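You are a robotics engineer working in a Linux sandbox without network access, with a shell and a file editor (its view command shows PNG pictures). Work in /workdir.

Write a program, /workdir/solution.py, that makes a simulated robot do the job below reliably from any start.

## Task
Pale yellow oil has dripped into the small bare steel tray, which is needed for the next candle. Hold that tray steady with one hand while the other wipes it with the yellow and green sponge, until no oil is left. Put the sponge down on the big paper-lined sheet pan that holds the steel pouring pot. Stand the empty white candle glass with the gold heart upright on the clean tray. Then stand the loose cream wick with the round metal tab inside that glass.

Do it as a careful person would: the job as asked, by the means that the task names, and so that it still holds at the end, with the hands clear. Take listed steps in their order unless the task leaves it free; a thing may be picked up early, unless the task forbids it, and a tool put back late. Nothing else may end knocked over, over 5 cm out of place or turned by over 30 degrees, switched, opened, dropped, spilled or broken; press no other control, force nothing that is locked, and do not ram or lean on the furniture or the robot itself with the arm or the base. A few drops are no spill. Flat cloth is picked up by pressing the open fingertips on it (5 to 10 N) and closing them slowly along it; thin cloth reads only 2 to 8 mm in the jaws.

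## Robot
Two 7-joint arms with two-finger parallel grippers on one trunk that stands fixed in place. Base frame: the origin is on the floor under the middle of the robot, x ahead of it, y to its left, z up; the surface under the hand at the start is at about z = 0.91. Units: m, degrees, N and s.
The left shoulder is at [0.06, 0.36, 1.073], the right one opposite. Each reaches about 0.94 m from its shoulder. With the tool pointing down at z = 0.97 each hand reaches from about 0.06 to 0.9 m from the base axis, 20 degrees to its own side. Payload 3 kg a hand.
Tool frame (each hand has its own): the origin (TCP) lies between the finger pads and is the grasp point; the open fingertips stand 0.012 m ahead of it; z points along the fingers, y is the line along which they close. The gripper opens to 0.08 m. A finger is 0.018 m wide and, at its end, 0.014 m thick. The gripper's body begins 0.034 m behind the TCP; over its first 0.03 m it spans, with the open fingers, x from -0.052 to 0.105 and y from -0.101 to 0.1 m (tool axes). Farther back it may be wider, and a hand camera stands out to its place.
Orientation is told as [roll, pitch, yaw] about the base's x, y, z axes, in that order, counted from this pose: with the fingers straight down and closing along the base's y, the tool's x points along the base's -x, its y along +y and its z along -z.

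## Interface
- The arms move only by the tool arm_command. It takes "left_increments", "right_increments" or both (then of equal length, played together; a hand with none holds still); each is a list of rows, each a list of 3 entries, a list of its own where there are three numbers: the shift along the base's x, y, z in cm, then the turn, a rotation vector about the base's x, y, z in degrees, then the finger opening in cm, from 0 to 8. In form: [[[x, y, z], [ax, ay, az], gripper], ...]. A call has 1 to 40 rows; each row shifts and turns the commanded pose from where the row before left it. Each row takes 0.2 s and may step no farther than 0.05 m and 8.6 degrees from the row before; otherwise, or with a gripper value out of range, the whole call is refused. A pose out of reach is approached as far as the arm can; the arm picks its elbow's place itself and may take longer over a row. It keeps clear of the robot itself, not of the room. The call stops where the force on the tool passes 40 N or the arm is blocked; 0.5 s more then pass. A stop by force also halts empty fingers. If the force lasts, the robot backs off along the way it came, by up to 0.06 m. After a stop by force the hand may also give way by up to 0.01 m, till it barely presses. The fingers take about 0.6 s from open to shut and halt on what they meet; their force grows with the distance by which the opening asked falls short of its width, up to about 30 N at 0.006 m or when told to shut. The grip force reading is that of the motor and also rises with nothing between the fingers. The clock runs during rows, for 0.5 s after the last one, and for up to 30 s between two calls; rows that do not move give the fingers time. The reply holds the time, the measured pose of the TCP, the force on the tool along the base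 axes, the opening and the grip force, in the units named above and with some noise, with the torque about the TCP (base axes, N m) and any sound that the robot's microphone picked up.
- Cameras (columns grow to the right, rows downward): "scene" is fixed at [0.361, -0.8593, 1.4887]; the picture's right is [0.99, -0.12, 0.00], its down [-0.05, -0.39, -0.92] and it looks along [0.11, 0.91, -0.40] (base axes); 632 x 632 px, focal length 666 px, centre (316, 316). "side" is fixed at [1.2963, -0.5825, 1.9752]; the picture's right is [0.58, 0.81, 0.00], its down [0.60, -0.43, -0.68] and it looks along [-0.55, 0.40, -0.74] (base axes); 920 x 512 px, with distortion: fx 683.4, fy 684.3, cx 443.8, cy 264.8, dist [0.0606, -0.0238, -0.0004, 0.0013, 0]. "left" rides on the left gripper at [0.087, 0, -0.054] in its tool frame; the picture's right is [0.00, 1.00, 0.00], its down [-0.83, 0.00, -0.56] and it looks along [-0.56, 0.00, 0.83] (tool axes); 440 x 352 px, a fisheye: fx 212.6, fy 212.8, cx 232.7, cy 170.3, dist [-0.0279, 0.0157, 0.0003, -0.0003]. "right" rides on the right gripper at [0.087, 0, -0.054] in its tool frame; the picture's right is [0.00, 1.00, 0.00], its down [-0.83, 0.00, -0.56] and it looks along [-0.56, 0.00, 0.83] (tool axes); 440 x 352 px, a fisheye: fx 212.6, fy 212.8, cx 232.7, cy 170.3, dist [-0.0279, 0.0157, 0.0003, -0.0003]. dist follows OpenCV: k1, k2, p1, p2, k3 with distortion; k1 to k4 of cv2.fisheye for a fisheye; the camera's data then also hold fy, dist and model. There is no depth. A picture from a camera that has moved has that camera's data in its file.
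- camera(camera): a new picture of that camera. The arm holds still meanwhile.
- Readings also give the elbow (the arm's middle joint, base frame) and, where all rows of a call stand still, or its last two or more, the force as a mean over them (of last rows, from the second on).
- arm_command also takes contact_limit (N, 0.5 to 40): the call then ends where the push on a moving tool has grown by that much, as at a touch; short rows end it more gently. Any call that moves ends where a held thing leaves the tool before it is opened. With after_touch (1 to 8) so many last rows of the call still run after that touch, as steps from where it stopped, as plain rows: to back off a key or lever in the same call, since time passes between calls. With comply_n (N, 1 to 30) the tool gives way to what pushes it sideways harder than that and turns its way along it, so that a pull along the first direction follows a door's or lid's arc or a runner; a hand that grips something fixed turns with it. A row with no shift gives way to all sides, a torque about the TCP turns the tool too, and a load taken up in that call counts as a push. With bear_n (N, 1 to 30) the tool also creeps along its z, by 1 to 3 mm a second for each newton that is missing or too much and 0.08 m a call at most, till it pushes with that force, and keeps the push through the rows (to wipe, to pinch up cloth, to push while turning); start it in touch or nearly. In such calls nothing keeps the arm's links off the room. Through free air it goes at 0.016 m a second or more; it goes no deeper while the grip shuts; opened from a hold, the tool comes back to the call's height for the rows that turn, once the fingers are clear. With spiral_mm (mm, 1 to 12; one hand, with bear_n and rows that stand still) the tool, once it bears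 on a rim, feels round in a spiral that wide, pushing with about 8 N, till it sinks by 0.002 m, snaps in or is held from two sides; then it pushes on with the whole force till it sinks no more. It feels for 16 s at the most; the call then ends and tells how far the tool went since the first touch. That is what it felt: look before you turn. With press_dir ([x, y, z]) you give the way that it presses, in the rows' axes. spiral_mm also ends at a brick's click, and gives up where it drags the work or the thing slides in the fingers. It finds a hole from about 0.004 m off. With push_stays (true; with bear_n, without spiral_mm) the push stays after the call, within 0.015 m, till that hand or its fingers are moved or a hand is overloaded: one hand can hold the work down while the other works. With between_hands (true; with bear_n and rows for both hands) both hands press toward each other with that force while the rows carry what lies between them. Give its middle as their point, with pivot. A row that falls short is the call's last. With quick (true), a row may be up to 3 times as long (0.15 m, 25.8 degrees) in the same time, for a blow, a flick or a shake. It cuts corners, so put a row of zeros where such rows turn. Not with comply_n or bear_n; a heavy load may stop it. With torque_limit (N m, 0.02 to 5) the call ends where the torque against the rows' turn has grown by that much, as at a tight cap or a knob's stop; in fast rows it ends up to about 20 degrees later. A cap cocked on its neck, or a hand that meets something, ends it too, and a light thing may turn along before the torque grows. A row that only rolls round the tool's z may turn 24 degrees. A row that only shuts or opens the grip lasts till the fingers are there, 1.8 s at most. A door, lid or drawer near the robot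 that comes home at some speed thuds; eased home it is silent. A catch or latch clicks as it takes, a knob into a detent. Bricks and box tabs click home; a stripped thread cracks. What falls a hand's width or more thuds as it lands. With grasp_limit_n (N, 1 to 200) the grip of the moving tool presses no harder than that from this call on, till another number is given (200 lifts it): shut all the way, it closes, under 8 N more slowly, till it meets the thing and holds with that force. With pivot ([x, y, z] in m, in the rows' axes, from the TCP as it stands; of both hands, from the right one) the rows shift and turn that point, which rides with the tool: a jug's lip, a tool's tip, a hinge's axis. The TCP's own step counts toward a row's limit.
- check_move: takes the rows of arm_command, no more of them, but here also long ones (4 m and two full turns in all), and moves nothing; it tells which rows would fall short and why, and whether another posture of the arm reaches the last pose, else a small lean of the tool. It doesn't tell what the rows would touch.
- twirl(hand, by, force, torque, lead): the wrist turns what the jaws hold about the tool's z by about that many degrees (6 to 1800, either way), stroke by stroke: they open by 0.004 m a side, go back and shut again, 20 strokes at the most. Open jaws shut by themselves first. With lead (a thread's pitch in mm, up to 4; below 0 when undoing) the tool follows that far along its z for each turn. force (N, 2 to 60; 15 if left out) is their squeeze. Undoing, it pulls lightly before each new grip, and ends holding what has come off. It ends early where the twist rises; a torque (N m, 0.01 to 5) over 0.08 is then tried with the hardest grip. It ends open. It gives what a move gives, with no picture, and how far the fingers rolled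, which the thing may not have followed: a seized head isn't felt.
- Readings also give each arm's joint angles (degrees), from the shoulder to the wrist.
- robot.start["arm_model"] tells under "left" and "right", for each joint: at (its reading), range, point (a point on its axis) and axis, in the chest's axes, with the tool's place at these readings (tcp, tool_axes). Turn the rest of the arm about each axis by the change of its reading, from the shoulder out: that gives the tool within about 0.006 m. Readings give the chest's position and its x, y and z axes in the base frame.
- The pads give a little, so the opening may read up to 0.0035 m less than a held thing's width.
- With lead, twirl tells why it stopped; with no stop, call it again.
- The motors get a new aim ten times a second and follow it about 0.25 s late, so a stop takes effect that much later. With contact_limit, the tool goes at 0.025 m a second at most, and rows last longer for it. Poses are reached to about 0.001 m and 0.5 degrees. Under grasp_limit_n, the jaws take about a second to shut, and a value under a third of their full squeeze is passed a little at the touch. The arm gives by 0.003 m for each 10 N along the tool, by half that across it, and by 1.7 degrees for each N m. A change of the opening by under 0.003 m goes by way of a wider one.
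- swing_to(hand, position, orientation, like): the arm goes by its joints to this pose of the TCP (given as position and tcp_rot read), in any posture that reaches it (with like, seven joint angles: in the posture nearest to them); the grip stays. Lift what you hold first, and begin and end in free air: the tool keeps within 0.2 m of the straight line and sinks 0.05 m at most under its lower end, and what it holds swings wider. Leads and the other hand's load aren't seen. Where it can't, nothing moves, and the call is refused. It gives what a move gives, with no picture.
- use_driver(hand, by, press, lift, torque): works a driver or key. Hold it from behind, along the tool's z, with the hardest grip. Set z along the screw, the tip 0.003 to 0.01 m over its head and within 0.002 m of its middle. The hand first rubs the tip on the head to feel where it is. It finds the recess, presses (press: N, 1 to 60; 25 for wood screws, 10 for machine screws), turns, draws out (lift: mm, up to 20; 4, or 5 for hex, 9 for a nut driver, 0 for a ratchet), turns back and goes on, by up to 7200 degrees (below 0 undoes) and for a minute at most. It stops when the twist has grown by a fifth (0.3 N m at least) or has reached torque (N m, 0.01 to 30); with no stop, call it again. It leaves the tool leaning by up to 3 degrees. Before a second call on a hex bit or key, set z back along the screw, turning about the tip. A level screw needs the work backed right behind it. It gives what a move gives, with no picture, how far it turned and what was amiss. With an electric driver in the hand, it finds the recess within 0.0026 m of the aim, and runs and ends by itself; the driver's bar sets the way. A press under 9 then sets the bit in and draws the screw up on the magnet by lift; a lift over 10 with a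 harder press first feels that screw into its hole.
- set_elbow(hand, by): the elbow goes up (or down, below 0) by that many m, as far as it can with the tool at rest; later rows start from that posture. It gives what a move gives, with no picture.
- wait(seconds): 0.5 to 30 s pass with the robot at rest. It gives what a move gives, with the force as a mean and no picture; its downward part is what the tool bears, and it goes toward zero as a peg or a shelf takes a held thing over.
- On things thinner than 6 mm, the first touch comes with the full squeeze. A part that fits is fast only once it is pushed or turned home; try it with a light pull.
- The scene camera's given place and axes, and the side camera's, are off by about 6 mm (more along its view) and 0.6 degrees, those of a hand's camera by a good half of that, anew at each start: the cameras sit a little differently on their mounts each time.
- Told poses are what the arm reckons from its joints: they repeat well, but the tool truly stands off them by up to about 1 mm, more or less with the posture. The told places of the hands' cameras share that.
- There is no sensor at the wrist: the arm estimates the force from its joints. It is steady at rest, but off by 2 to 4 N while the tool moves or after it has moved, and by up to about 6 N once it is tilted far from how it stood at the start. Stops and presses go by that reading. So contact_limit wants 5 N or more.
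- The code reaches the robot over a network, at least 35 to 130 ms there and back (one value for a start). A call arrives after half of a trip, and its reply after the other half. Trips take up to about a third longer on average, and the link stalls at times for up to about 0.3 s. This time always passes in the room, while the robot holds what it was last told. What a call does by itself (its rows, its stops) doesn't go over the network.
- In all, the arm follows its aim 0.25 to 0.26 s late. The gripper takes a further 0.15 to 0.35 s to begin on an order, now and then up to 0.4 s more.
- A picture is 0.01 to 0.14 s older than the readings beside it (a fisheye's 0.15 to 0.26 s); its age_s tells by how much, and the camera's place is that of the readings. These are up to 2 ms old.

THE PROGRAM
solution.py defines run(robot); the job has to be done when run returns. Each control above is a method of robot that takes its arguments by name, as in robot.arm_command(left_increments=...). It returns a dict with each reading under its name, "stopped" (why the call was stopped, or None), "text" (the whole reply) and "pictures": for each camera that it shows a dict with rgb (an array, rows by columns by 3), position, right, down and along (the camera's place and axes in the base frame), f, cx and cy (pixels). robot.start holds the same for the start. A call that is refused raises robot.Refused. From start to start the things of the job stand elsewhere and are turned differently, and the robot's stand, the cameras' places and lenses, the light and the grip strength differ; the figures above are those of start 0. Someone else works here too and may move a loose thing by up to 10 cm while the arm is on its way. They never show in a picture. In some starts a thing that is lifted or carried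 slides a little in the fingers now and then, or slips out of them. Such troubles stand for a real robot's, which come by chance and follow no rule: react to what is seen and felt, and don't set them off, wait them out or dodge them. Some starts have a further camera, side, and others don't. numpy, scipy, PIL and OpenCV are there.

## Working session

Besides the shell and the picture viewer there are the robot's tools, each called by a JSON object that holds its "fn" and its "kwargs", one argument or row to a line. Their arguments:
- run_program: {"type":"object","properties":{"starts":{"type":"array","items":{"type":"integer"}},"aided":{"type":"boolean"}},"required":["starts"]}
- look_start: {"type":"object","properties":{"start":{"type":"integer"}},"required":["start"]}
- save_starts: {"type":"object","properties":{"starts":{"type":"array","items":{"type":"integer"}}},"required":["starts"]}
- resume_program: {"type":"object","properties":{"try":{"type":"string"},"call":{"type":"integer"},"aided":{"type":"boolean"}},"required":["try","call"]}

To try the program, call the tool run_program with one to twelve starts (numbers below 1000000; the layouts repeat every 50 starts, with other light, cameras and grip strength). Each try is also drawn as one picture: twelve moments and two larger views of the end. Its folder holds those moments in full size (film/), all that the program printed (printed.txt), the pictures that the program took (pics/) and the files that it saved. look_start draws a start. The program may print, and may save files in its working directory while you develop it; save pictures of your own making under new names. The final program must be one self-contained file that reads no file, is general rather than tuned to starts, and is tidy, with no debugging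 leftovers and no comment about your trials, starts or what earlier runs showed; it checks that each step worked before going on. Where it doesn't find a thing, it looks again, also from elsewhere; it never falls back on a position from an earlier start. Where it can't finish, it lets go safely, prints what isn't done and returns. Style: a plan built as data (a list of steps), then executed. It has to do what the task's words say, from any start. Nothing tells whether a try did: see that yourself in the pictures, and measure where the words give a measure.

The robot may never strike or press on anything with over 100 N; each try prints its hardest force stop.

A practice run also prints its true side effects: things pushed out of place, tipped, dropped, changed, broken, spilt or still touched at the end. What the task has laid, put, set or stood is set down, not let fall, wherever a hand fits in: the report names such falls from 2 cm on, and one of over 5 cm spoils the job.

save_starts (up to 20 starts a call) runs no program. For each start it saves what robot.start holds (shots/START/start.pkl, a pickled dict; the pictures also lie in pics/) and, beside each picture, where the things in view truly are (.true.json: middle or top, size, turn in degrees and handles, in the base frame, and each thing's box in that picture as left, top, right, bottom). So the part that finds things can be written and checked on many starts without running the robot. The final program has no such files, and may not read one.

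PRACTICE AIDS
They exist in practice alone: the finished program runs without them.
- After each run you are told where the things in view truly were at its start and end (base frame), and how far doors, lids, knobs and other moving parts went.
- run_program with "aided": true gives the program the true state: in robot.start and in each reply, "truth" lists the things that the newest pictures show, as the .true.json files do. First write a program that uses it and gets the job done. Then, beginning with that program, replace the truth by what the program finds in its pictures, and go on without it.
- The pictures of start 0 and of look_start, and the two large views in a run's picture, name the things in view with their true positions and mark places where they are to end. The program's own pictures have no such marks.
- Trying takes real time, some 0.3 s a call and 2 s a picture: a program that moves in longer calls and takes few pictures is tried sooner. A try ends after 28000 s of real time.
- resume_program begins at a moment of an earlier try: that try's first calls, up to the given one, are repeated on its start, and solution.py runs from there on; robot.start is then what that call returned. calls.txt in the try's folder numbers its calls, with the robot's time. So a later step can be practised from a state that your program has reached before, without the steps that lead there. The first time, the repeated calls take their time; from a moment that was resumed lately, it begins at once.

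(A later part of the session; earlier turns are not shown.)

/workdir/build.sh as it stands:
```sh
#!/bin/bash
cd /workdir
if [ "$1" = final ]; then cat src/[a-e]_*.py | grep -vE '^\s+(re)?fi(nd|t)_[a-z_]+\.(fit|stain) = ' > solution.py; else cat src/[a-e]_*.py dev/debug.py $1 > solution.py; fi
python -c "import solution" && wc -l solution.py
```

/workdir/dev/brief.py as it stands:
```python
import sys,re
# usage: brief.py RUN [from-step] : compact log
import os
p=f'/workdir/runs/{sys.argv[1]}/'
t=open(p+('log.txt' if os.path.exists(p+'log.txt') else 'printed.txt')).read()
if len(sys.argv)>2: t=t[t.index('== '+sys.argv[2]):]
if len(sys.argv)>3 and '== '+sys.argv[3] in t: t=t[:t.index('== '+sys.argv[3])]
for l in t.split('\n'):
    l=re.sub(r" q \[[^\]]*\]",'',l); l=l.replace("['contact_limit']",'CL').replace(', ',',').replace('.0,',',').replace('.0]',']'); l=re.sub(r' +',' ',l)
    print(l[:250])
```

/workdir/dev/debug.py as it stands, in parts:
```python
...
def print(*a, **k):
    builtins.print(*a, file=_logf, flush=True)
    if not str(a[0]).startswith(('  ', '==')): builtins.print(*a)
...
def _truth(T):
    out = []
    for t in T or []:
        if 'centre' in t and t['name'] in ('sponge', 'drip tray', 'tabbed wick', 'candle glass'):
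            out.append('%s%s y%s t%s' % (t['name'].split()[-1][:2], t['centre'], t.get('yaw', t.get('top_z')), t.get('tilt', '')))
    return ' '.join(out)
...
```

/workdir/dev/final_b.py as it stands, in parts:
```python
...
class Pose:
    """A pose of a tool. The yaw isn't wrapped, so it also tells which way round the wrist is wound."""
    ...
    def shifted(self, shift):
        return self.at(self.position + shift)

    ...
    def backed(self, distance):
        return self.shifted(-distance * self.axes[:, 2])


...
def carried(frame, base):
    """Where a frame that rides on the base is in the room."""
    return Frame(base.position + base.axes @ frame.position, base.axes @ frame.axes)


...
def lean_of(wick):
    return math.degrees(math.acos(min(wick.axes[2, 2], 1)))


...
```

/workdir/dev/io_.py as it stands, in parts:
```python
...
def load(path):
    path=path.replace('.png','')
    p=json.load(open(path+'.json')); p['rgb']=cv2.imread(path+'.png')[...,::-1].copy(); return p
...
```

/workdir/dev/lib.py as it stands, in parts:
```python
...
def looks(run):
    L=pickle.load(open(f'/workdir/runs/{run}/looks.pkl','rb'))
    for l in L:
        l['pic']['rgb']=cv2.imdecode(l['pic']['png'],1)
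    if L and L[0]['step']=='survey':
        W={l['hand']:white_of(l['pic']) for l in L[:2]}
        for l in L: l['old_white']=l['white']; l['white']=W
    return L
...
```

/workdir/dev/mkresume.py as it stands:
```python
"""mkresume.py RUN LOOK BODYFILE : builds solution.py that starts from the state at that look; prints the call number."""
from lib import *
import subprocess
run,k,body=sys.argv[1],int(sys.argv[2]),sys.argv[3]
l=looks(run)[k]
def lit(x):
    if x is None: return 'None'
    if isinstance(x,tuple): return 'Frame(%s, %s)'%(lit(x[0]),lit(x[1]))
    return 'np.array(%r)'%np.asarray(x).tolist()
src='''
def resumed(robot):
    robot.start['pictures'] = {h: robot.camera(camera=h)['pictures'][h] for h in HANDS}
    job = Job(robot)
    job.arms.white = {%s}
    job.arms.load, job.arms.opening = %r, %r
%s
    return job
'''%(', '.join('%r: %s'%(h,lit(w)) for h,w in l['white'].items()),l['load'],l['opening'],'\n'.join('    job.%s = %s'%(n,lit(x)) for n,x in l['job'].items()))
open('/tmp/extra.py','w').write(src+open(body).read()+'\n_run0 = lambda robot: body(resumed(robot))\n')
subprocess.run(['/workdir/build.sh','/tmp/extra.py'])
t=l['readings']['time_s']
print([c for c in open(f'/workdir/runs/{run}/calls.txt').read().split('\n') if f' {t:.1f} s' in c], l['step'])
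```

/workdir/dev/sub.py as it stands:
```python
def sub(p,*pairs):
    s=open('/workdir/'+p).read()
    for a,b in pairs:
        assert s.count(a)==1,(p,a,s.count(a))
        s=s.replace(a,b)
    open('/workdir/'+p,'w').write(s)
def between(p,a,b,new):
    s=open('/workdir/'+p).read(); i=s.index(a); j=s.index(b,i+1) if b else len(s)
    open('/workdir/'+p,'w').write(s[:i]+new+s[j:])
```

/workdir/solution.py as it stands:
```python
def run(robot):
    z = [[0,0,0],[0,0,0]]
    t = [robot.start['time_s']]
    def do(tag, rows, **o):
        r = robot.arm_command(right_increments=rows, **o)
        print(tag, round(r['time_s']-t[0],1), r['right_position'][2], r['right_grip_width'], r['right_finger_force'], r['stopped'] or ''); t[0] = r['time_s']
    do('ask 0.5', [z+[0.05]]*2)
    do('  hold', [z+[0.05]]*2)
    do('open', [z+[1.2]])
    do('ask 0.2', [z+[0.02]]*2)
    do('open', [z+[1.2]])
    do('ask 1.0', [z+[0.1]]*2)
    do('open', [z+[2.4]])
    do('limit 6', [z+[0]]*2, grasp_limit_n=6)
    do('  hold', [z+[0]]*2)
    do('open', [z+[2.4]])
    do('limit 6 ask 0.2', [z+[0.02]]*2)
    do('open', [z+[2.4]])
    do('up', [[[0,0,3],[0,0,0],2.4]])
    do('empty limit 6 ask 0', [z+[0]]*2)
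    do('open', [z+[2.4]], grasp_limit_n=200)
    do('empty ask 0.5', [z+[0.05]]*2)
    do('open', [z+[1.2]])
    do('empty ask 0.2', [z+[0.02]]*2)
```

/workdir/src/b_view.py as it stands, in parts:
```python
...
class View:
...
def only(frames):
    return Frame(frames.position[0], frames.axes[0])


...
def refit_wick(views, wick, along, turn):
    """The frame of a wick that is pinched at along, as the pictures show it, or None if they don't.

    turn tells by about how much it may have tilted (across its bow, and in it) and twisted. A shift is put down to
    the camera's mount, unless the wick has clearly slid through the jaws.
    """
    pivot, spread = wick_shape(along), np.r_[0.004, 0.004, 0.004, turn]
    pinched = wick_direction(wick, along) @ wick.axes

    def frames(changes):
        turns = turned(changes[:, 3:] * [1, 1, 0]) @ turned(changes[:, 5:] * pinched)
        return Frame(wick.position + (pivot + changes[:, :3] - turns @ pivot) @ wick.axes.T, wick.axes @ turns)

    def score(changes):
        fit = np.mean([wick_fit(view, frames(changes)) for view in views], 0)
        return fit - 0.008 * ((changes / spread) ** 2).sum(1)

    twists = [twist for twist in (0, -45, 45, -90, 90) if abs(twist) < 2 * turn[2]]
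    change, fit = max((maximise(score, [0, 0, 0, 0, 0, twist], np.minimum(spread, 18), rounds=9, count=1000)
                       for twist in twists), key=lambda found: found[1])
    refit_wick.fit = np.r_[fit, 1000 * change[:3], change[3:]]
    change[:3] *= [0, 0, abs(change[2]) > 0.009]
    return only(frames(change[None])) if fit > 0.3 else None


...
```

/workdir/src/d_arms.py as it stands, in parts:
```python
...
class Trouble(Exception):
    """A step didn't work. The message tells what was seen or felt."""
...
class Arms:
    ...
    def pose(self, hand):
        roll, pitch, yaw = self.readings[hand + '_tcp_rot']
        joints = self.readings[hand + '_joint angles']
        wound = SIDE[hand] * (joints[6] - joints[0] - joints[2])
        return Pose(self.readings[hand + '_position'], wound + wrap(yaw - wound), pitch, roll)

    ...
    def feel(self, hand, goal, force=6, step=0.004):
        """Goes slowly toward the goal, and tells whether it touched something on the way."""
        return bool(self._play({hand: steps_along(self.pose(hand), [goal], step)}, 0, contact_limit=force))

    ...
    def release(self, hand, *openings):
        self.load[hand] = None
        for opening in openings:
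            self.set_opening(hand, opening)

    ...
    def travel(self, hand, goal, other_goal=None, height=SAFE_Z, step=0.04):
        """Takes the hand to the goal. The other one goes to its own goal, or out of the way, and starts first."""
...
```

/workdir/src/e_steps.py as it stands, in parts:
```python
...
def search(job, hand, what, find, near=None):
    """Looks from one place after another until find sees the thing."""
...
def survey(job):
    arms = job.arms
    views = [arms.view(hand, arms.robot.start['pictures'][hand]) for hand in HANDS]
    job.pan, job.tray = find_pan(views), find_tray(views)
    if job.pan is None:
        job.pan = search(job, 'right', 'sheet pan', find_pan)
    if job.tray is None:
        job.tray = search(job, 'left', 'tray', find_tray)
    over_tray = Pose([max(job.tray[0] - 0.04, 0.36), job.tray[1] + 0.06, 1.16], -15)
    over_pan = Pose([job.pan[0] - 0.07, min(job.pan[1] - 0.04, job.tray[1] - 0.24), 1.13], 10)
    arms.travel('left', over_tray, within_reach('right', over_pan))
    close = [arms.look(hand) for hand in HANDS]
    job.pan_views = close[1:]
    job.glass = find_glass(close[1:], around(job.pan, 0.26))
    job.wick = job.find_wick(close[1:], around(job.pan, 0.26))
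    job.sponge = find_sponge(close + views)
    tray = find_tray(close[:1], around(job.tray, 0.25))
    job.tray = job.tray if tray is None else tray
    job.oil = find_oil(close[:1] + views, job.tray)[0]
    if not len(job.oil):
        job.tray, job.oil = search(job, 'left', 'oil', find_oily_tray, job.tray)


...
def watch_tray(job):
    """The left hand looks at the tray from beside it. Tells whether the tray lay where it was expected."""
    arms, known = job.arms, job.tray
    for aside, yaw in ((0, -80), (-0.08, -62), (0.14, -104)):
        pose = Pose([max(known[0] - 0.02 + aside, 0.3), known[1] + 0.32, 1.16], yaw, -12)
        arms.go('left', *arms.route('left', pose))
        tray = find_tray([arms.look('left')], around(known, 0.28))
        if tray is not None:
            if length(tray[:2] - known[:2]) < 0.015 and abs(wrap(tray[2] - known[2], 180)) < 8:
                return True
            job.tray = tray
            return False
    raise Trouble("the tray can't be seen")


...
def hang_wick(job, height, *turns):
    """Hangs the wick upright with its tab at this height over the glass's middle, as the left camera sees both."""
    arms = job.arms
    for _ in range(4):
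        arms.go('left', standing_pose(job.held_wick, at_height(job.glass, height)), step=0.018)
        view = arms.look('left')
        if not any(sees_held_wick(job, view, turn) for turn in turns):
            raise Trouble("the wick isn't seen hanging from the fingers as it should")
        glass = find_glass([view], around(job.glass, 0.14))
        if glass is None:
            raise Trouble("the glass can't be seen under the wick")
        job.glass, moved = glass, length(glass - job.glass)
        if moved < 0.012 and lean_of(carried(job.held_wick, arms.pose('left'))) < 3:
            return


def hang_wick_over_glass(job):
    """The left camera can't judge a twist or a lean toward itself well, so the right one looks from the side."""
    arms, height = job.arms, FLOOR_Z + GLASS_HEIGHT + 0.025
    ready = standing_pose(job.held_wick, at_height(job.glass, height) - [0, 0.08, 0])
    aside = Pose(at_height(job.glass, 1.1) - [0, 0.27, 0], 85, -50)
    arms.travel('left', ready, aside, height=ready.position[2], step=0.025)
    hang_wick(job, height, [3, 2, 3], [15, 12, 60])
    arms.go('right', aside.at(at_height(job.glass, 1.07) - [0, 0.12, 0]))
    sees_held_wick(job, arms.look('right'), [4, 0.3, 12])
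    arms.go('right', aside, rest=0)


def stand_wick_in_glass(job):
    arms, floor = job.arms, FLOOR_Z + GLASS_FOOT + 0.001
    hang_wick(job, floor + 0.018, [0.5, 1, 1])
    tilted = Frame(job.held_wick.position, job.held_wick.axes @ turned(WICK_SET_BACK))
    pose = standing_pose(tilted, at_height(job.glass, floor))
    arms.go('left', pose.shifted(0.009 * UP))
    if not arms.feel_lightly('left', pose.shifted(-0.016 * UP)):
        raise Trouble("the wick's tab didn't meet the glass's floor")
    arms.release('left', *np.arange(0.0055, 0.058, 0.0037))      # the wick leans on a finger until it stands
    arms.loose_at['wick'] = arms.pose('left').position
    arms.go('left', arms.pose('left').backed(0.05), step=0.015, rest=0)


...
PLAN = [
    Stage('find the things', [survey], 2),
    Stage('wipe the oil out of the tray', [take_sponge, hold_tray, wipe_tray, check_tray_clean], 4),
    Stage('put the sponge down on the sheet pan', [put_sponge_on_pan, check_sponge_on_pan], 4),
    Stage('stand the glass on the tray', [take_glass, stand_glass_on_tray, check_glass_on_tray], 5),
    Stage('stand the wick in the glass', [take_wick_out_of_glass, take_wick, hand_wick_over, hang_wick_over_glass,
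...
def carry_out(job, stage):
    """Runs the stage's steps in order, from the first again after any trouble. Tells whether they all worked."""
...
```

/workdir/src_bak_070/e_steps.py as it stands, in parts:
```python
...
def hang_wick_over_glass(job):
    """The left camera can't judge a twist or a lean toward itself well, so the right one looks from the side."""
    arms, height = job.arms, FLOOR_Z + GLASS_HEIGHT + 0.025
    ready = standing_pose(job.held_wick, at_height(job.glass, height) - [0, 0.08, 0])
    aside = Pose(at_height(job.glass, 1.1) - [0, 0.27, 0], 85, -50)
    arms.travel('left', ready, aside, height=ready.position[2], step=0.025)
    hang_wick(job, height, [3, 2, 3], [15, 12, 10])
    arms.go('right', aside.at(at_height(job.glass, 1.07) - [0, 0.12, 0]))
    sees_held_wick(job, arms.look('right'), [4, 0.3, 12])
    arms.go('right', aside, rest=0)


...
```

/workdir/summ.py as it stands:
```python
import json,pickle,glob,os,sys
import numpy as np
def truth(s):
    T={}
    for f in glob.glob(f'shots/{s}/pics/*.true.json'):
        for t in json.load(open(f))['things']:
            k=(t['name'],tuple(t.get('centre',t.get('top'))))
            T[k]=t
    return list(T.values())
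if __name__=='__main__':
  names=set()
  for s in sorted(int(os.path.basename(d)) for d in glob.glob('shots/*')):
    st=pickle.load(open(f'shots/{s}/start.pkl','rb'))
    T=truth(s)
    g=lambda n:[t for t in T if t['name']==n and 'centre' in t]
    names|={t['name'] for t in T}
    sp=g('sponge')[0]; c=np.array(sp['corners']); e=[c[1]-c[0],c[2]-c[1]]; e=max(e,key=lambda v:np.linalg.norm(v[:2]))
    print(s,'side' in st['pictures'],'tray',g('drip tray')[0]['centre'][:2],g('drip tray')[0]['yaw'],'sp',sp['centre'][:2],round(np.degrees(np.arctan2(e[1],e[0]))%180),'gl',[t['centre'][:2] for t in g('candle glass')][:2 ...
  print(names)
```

View /tmp/m.png

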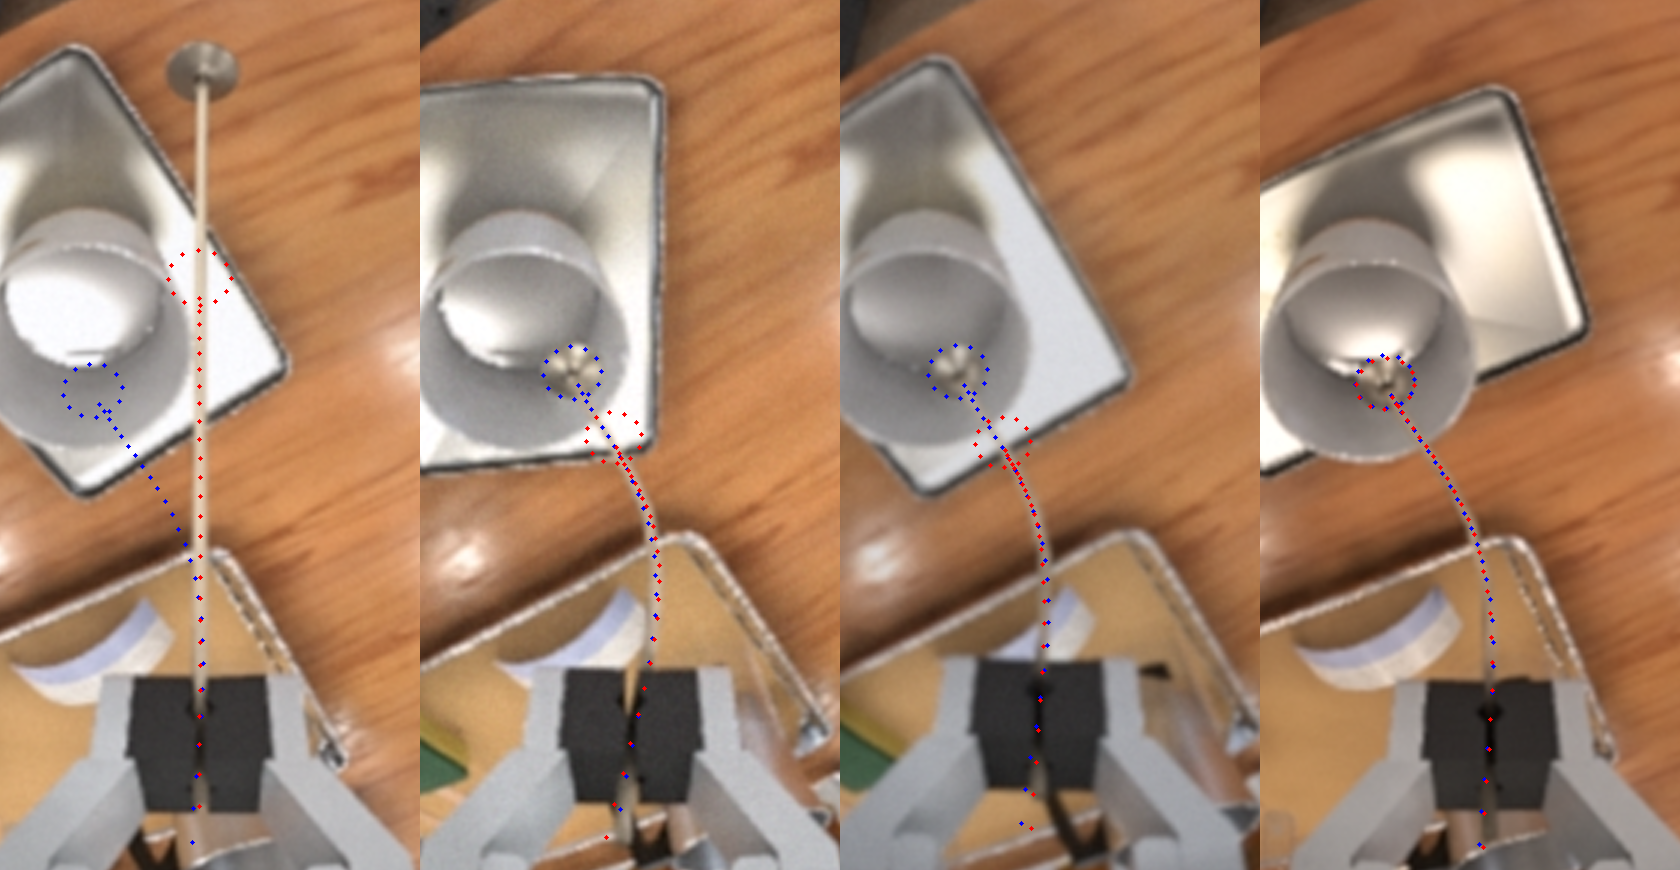

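```bash
cd /workdir; cp src_bak_070/b_view.py src/b_view.py; sed -i 's/\[3, 2, 3\], \[15, 12, 60\])/[3, 2, 3], [15, 12, 10])/' src/e_steps.py; python dev/brief.py 070_start324 put_back | cut -c1-190; python - <<'EOF'
import re,glob
for f in sorted(glob.glob('runs/0[5-7]*_start*/log.txt')):
    on=False; s=''; last=''
    for l in open(f):
        if l.startswith('== '):
            on=l[3:7] in('hang','stan','hand'); 
            if on: s+=' '+l[3:7]+':'
        m=re.match(r'\s+[\d.]+ ([lr]) n',l)
        if m: last=m.group(1)
        if on and 'refit_wick' in l:
            v=eval(re.search(r'fit (\[.*?\])',l.split('] ',1)[1]).group(1))
            s+=' %s%.2f%s'%('R' if last=='r' else '',v[0],'(%d,%d,%d)'%tuple(v[4:]) if max(map(abs,v[4:]))>8 else '')
    if '0.' in s: print(f[5:17],s[s.find('hand'):][:150])
EOF
```

```text
== put_back t=144.0 
 147.8 l n13 [0.4977,-0.0347,1.1532] [-103,-51,13] e0.3 F [1.8,1.3,-1.7] w 0.0015 34.0 
 147.8 r n11 [0.3793,-0.4995,1.2199] [45,-0,0] e0.9 F [1.6,0.4,1.4] w 0.08 0.1 
 153.9 l n58 [0.4982,-0.0342,1.0528] [-104,-51,13] e130.8 F [0.3,1.7,-1.3] w 0.0015 34.4 CL stopped in row 28 (left hand): touch,as far along as the tool got 
 157.6 l n4 [0.4951,0.0122,1.0894] [-103,-50,13] e0.9 F [3.1,0.5,-2.4] w 0.0313 0.1 
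== clear_hands t=157.6 
 161.2 l n14 [0.3789,0.5002,1.2204] [-45,-0,-0] e1.2 F [0,0.4,-0.9] w 0.0313 0.1 
 161.2 r n1 [0.3798,-0.5,1.2202] [45,-0,0] e0.3 F [-0.2,-1,2] w 0.08 0.0 
Not done: stand the wick in the glass
END t 161.2

055_start103 hand: 0.38 hang: 0.47 R0.42 stan: 0.55
055_start108 hand: 0.40 hang: 0.54 R0.30 stan: 0.55
055_start121 hand: 0.43(0,-1,10) hang: 0.53 R0.45 stan: 0.57
055_start125 hand: 0.39 hang: 0.47 R0.41 stan: 0.52
055_start80/ hand: 0.42 hang: 0.43 0.52 R0.39(0,0,-8) stan: 0.53
055_start84/ hand: 0.40 hang: 0.55 R0.46 stan: 0.53
059_start104 hand: 0.41(0,-1,8) hang: 0.45 0.52 R0.33 stan: 0.51
059_start116 hand: 0.40 hang: 0.46 R0.38(1,0,13) stan: 0.46
059_start127 hand: 0.45 hang: 0.51 R0.44 stan: 0.55
059_start133 hand: 0.40 hang: 0.46 R0.43 stan: 0.55
059_start134 hand: 0.45 hang: 0.57 0.49 R0.44 stan: 0.52
059_start152 hand: 0.43 hang: 0.50 R0.50 stan: 0.53
059_start156 hand: 0.41 hang: 0.47 R0.39 stan: 0.53
059_start164 hand: 0.39 hang: 0.52 R0.41 stan: 0.50
063_start80/ hand: hang: 0.46 R0.41 stan: 0.58
064_start206 hand: 0.40 hang: 0.47 R0.42 stan: 0.39
064_start209 hand: 0.40 hang: 0.46 R0.48 stan: 0.51
064_start211 hand: 0.41 hang: 0.56 R0.29 stan: 0.52
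064_start213 hand: 0.34 hang: 0.49 0.55 R0.33 stan: 0.45
064_start215 hand: 0.39 hang: 0.48 R0.55 stan: 0.52
064_start217 hand: 0.37 hang: 0.47 R0.39 stan: 0.47
064_start219 hand: 0.39 hang: 0.45 R0.32 stan: 0.47
064_start222 hand: 0.47 hang: 0.51 R0.39 stan: 0.52
064_start226 hand: 0.43 hang: 0.42 0.45 R0.42 stan: 0.53
064_start231 hand: 0.43 hang: 0.45 R0.32 stan: 0.55
064_start235 hand: 0.38 hang: 0.48 R0.45(-2,0,-11) stan: 0.57
070_start303 hand: 0.36 hang: 0.41 0.41 R0.44 stan: 0.47
070_start308 hand: 0.43 hang: 0.51 R0.37 stan: 0.56
070_start311 hand: 0.44 hang: 0.54 0.56 R0.39(2,0,-8) stan: 0.45
070_start312 hand: 0.41 hang: 0.52 R0.42 stan: 0.56
070_start317 hand: 0.43 hang: 0.48 0.43 R0.38 stan: 0.44
070_start320 hand: 0.42 hang: 0.45 0.47 R0.42 stan: 0.53
070_start324 hand: 0.39 hang: 0.24 0.35(-13,3,-1) 0.24 0.28(-13,2,-2) hand: hang: 0.24 0.26(-12,2,-2) hand: hang: 0.24 0.27(-13,1,-6) hand: hang: 0.23 0.26(-13,1,-
070_start328 hand: 0.45 hang: 0.47 R0.40 stan: 0.57
070_start329 hand: 0.42 hang: 0.53 R0.41 stan: 0.58
070_start335 hand: 0.45 hang: 0.48 R0.49 stan: 0.58
```

```bash
cd /workdir/dev; python - <<'EOF'
from sub import sub
sub('src/b_view.py',
('''    return only(frames(change[None])) if fit > 0.3 else None
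''','''    return only(frames(change[None])) if fit > 0.285 + 0.005 * turn[0] else None       # a wide search fits more by chance
'''))
sub('src/e_steps.py',
('''    """Hangs the wick upright with its tab at this height over the glass's middle, as the left camera sees both."""
''','''    """Hangs the wick upright with its tab at this height over the glass's middle, as the left camera sees both.

    Tells whether the wick was seen in the fingers, turned by no more than about one of the turns.
    """
'''),
('''            raise Trouble("the wick isn't seen hanging from the fingers as it should")
''','''            return False
'''),
('''lean_of(carried(job.held_wick, arms.pose('left'))) < 3:
            return

''','''lean_of(carried(job.held_wick, arms.pose('left'))) < 3:
            break
    return True


def lay_wick_aside(job):
    """The left hand lays the wick on the bare table in front of the pan."""
    arms = job.arms
    place = Pose([job.pan[0] - 0.3, job.glass[1] - 0.22, TABLE_Z + 0.065], -95, -50)
    arms.travel('left', place.shifted(0.095 * UP), height=1.16, step=0.025)
    arms.feel('left', place, 5)
    arms.release('left', 0.008, 0.04)
    arms.loose_at['wick'] = arms.pose('left').position
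    arms.go('left', arms.pose('left').backed(0.04), place.shifted(0.15 * UP), step=0.018)

'''),
('''    hang_wick(job, height, [3, 2, 3], [15, 12, 10])
''','''    if not hang_wick(job, height, [3, 2, 3], [15, 12, 10]):
        lay_wick_aside(job)
        raise Trouble("the wick didn't hang from the fingers as it should, and was laid down to be taken anew")
'''),
('''    hang_wick(job, floor + 0.018, [0.5, 1, 1])
''','''    if not hang_wick(job, floor + 0.018, [0.5, 1, 1]):
        raise Trouble("the wick isn't seen where it should hang in the glass")
'''),
('''    arms = job.arms
    for hand in HANDS:
        if arms.load[hand] is not None:
''','''    arms = job.arms
    if arms.load['left'] == 'wick':
        lay_wick_aside(job)
    for hand in HANDS:
        if arms.load[hand] is not None:
'''))
EOF
cat > x_aside.py <<'EOF'
def body(job):
    print(carry_out(job, PLAN[-1]))
    print('T', _truth(job.arms.readings.get('truth')))
EOF
python mkresume.py 070_start324 21 x_aside.py
```

```text
1579 solution.py
['77 125.2 s arm_command'] hang_wick_over_glass
```

{"fn": "resume_program", "kwargs": {
  "try": "070_start324",
  "call": 77,
  "aided": true
}}

```text
start 324: the program ran to its end; ended at 312 s after 123 calls; force stops 0; side effects: wick a1 on the floor; wick a1 was dropped, not set down; picture: runs/072_start324/film.png
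truly, at the start (base frame, m): sponge middle [0.447, -0.192, 0.926]; drip tray middle [0.517, 0.149, 0.915], turned -173.0 degrees; front sheet pan top [0.835, -0.074, 0.912], turned -91.0 degrees; candle glass middle [0.816, -0.009, 0.956], turned -91.0 degrees; drip tray top [0.517, 0.146, 0.912], turned -173.0 degrees; tabbed wick middle [0.849, -0.077, 0.918], turned -91.0 degrees
truly, at the end (base frame, m): sponge middle [0.748, -0.144, 0.929]; drip tray middle [0.517, 0.149, 0.915], turned -173.0 degrees; front sheet pan top [0.835, -0.074, 0.912], turned -91.0 degrees; candle glass middle [0.517, 0.153, 0.957], turned -82.0 degrees; drip tray top [0.517, 0.146, 0.912], turned -173.0 degrees; tabbed wick middle [0.29, 0.563, 0.005], turned 31.0 degrees; tool drawer middle [0.587, -0.48, 0.829], slid to 0.0 (shut 0.0, open 0.3); curled label strip middle [0.733, 0.03, 0.927], turned -90.0 degrees; kitchen scale tare button middle [0.694, 0.465, 0.929], slid to -0.0 (shut 0.0, open 0.002)
truly, parts that move: tool drawer slides from 0 (shut) to 300 (open) mm: 0 at the start, 0 to 0 on the way, 0 at the end; label drawer slides from 0 (shut) to 300 (open) mm: 0 at the start, 0 to 0 on the way, 0 at the end; kitchen scale tare button slides from 0 (shut) to 2 (open) mm: -0 at the start, -0 to -0 on the way, -0 at the end
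stand the wick in the glass: the wick has left the left hand
stand the wick in the glass: the wick can't be seen
stand the wick in the glass: the wick can't be seen
stand the wick in the glass: the wick can't be seen
stand the wick in the glass: the wick can't be seen
stand the wick in the glass: the wick can't be seen
False
T sp[0.748, -0.144, 0.929] y0.945 t tr[0.517, 0.149, 0.915] y-173.0 t0 gl[0.517, 0.153, 0.957] y-82.0 t0 wi[0.29, 0.563, 0.005] y31.0 t93
END t 311.8
```

```bash
cd /workdir; python dev/brief.py 072_start324 | cut -c1-210 | head -24; cd dev; python - <<'EOF'
from lib import *
L=looks('072_start324')
cv2.imwrite('/tmp/m.png',np.hstack([l['pic']['rgb'][...,::-1] for l in L[:4]]))
EOF
```

```text
== take_wick_out_of_glass t=125.2 sp[0.748,-0.144,0.929] y0.945 t tr[0.517,0.149,0.915] y-173.0 t0 gl[0.517,0.153,0.957] y-82.0 t0 wi[0.506,0.138,1.1] y68.0 t11 gl[0.818,0.092,0.956] y-90.0 t0
== take_wick t=125.2 sp[0.748,-0.144,0.929] y0.945 t tr[0.517,0.149,0.915] y-173.0 t0 gl[0.517,0.153,0.957] y-82.0 t0 wi[0.506,0.138,1.1] y68.0 t11 gl[0.818,0.092,0.956] y-90.0 t0
== hand_wick_over t=125.2 sp[0.748,-0.144,0.929] y0.945 t tr[0.517,0.149,0.915] y-173.0 t0 gl[0.517,0.153,0.957] y-82.0 t0 wi[0.506,0.138,1.1] y68.0 t11 gl[0.818,0.092,0.956] y-90.0 t0
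== hang_wick_over_glass t=125.2 sp[0.748,-0.144,0.929] y0.945 t tr[0.517,0.149,0.915] y-173.0 t0 gl[0.517,0.153,0.957] y-82.0 t0 wi[0.506,0.138,1.1] y68.0 t11 gl[0.818,0.092,0.956] y-90.0 t0
 127.0 l n4 [0.5196,0.0721,1.1602] [-33,14,14] e0.8 F [0.6,1.9,-0.8] w 0.0 26.7 
 127.0 r n1 [0.5148,-0.1235,1.0998] [85,-50,0] e0.5 F [0.1,-2.7,0.8] w 0.0797 0.1 
stand the wick in the glass: the wick has left the left hand
== take_wick_out_of_glass t=127.0 sp[0.748,-0.144,0.929] y0.945 t tr[0.517,0.149,0.915] y-173.0 t0 gl[0.517,0.153,0.957] y-82.0 t0 wi[0.507,0.059,1.098] y60.0 t10 gl[0.818,0.092,0.956] y-90.0 t0
 130.3 l n4 [0.51,0.0996,1.1257] [-25,-0,0] e0.9 F [0.6,-0.6,0.6] w 0.0 26.7 
 130.3 r n12 [0.3796,-0.4998,1.2204] [45,0,0] e0.6 F [0.9,1.6,-0.1] w 0.0797 0.1 
 131.8 l n3 [0.5476,0.181,1.125] [-25,-0,0] e0.5 F [1.7,0,0.6] w 0.0 26.8 
 131.8 r n1 [0.3809,-0.4993,1.2194] [45,0,0] e1.3 F [0,1.6,0.4] w 0.0797 0.1 
 > find_glass [0,1] [0.5142,0.1488] fit [0.81,0.05] 
 > find_wick_in_glass [0,1] None fit [0.25,0.15] 
== take_wick t=131.8 sp[0.748,-0.144,0.929] y0.945 t tr[0.517,0.149,0.915] y-173.0 t0 gl[0.517,0.153,0.957] y-82.0 t0 wi[0.543,0.148,1.07] y66.0 t28 gl[0.818,0.092,0.956] y-90.0 t0
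 139.5 r n15 [0.4988,0.0712,1.1503] [10,5,-0] e1.2 F [0.7,0.8,0.1] w 0.0236 0.0 
 139.5 l n10 [0.3794,0.4992,1.2197] [-45,0,-0] e1.0 F [0.9,1.1,-0.2] w 0.0 26.3 
 > find_lying_wick [2] None fit [0.35,0.31,0.3,0.29,0.29,0.27] 
 141.6 r n3 [0.4197,0.1001,1.1503] [10,5,0] e0.4 F [2.5,-0.4,-1] w 0.0236 0.1 
 141.6 l n1 [0.3803,0.5003,1.2202] [-45,0,0] e0.5 F [1.2,0.1,4] w 0.0 26.1 
 > find_lying_wick [3] None fit [0.5,0.49,0.49,0.49,0.37,0.34] 
 144.2 r n5 [0.6194,0.0831,1.1491] [10,5,-0] e1.1 F [1.3,1.6,0.5] w 0.0236 0.1 
 > find_lying_wick [4] None fit [0.46,0.45,0.4,0.4,0.36,0.28] 
 147.1 r n6 [0.6391,-0.15,1.1509] [10,5,0] e1.3 F [1.5,1.1,1] w 0.0236 0.0 
```

View /tmp/m.png

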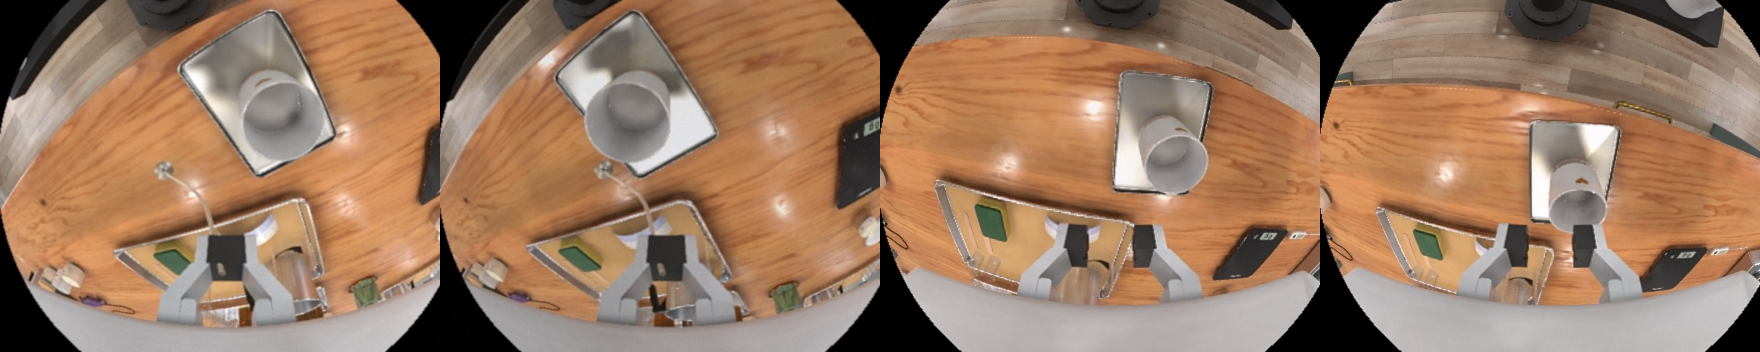

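```bash
cd /workdir; ./build.sh
```

```text
1561 solution.py
```

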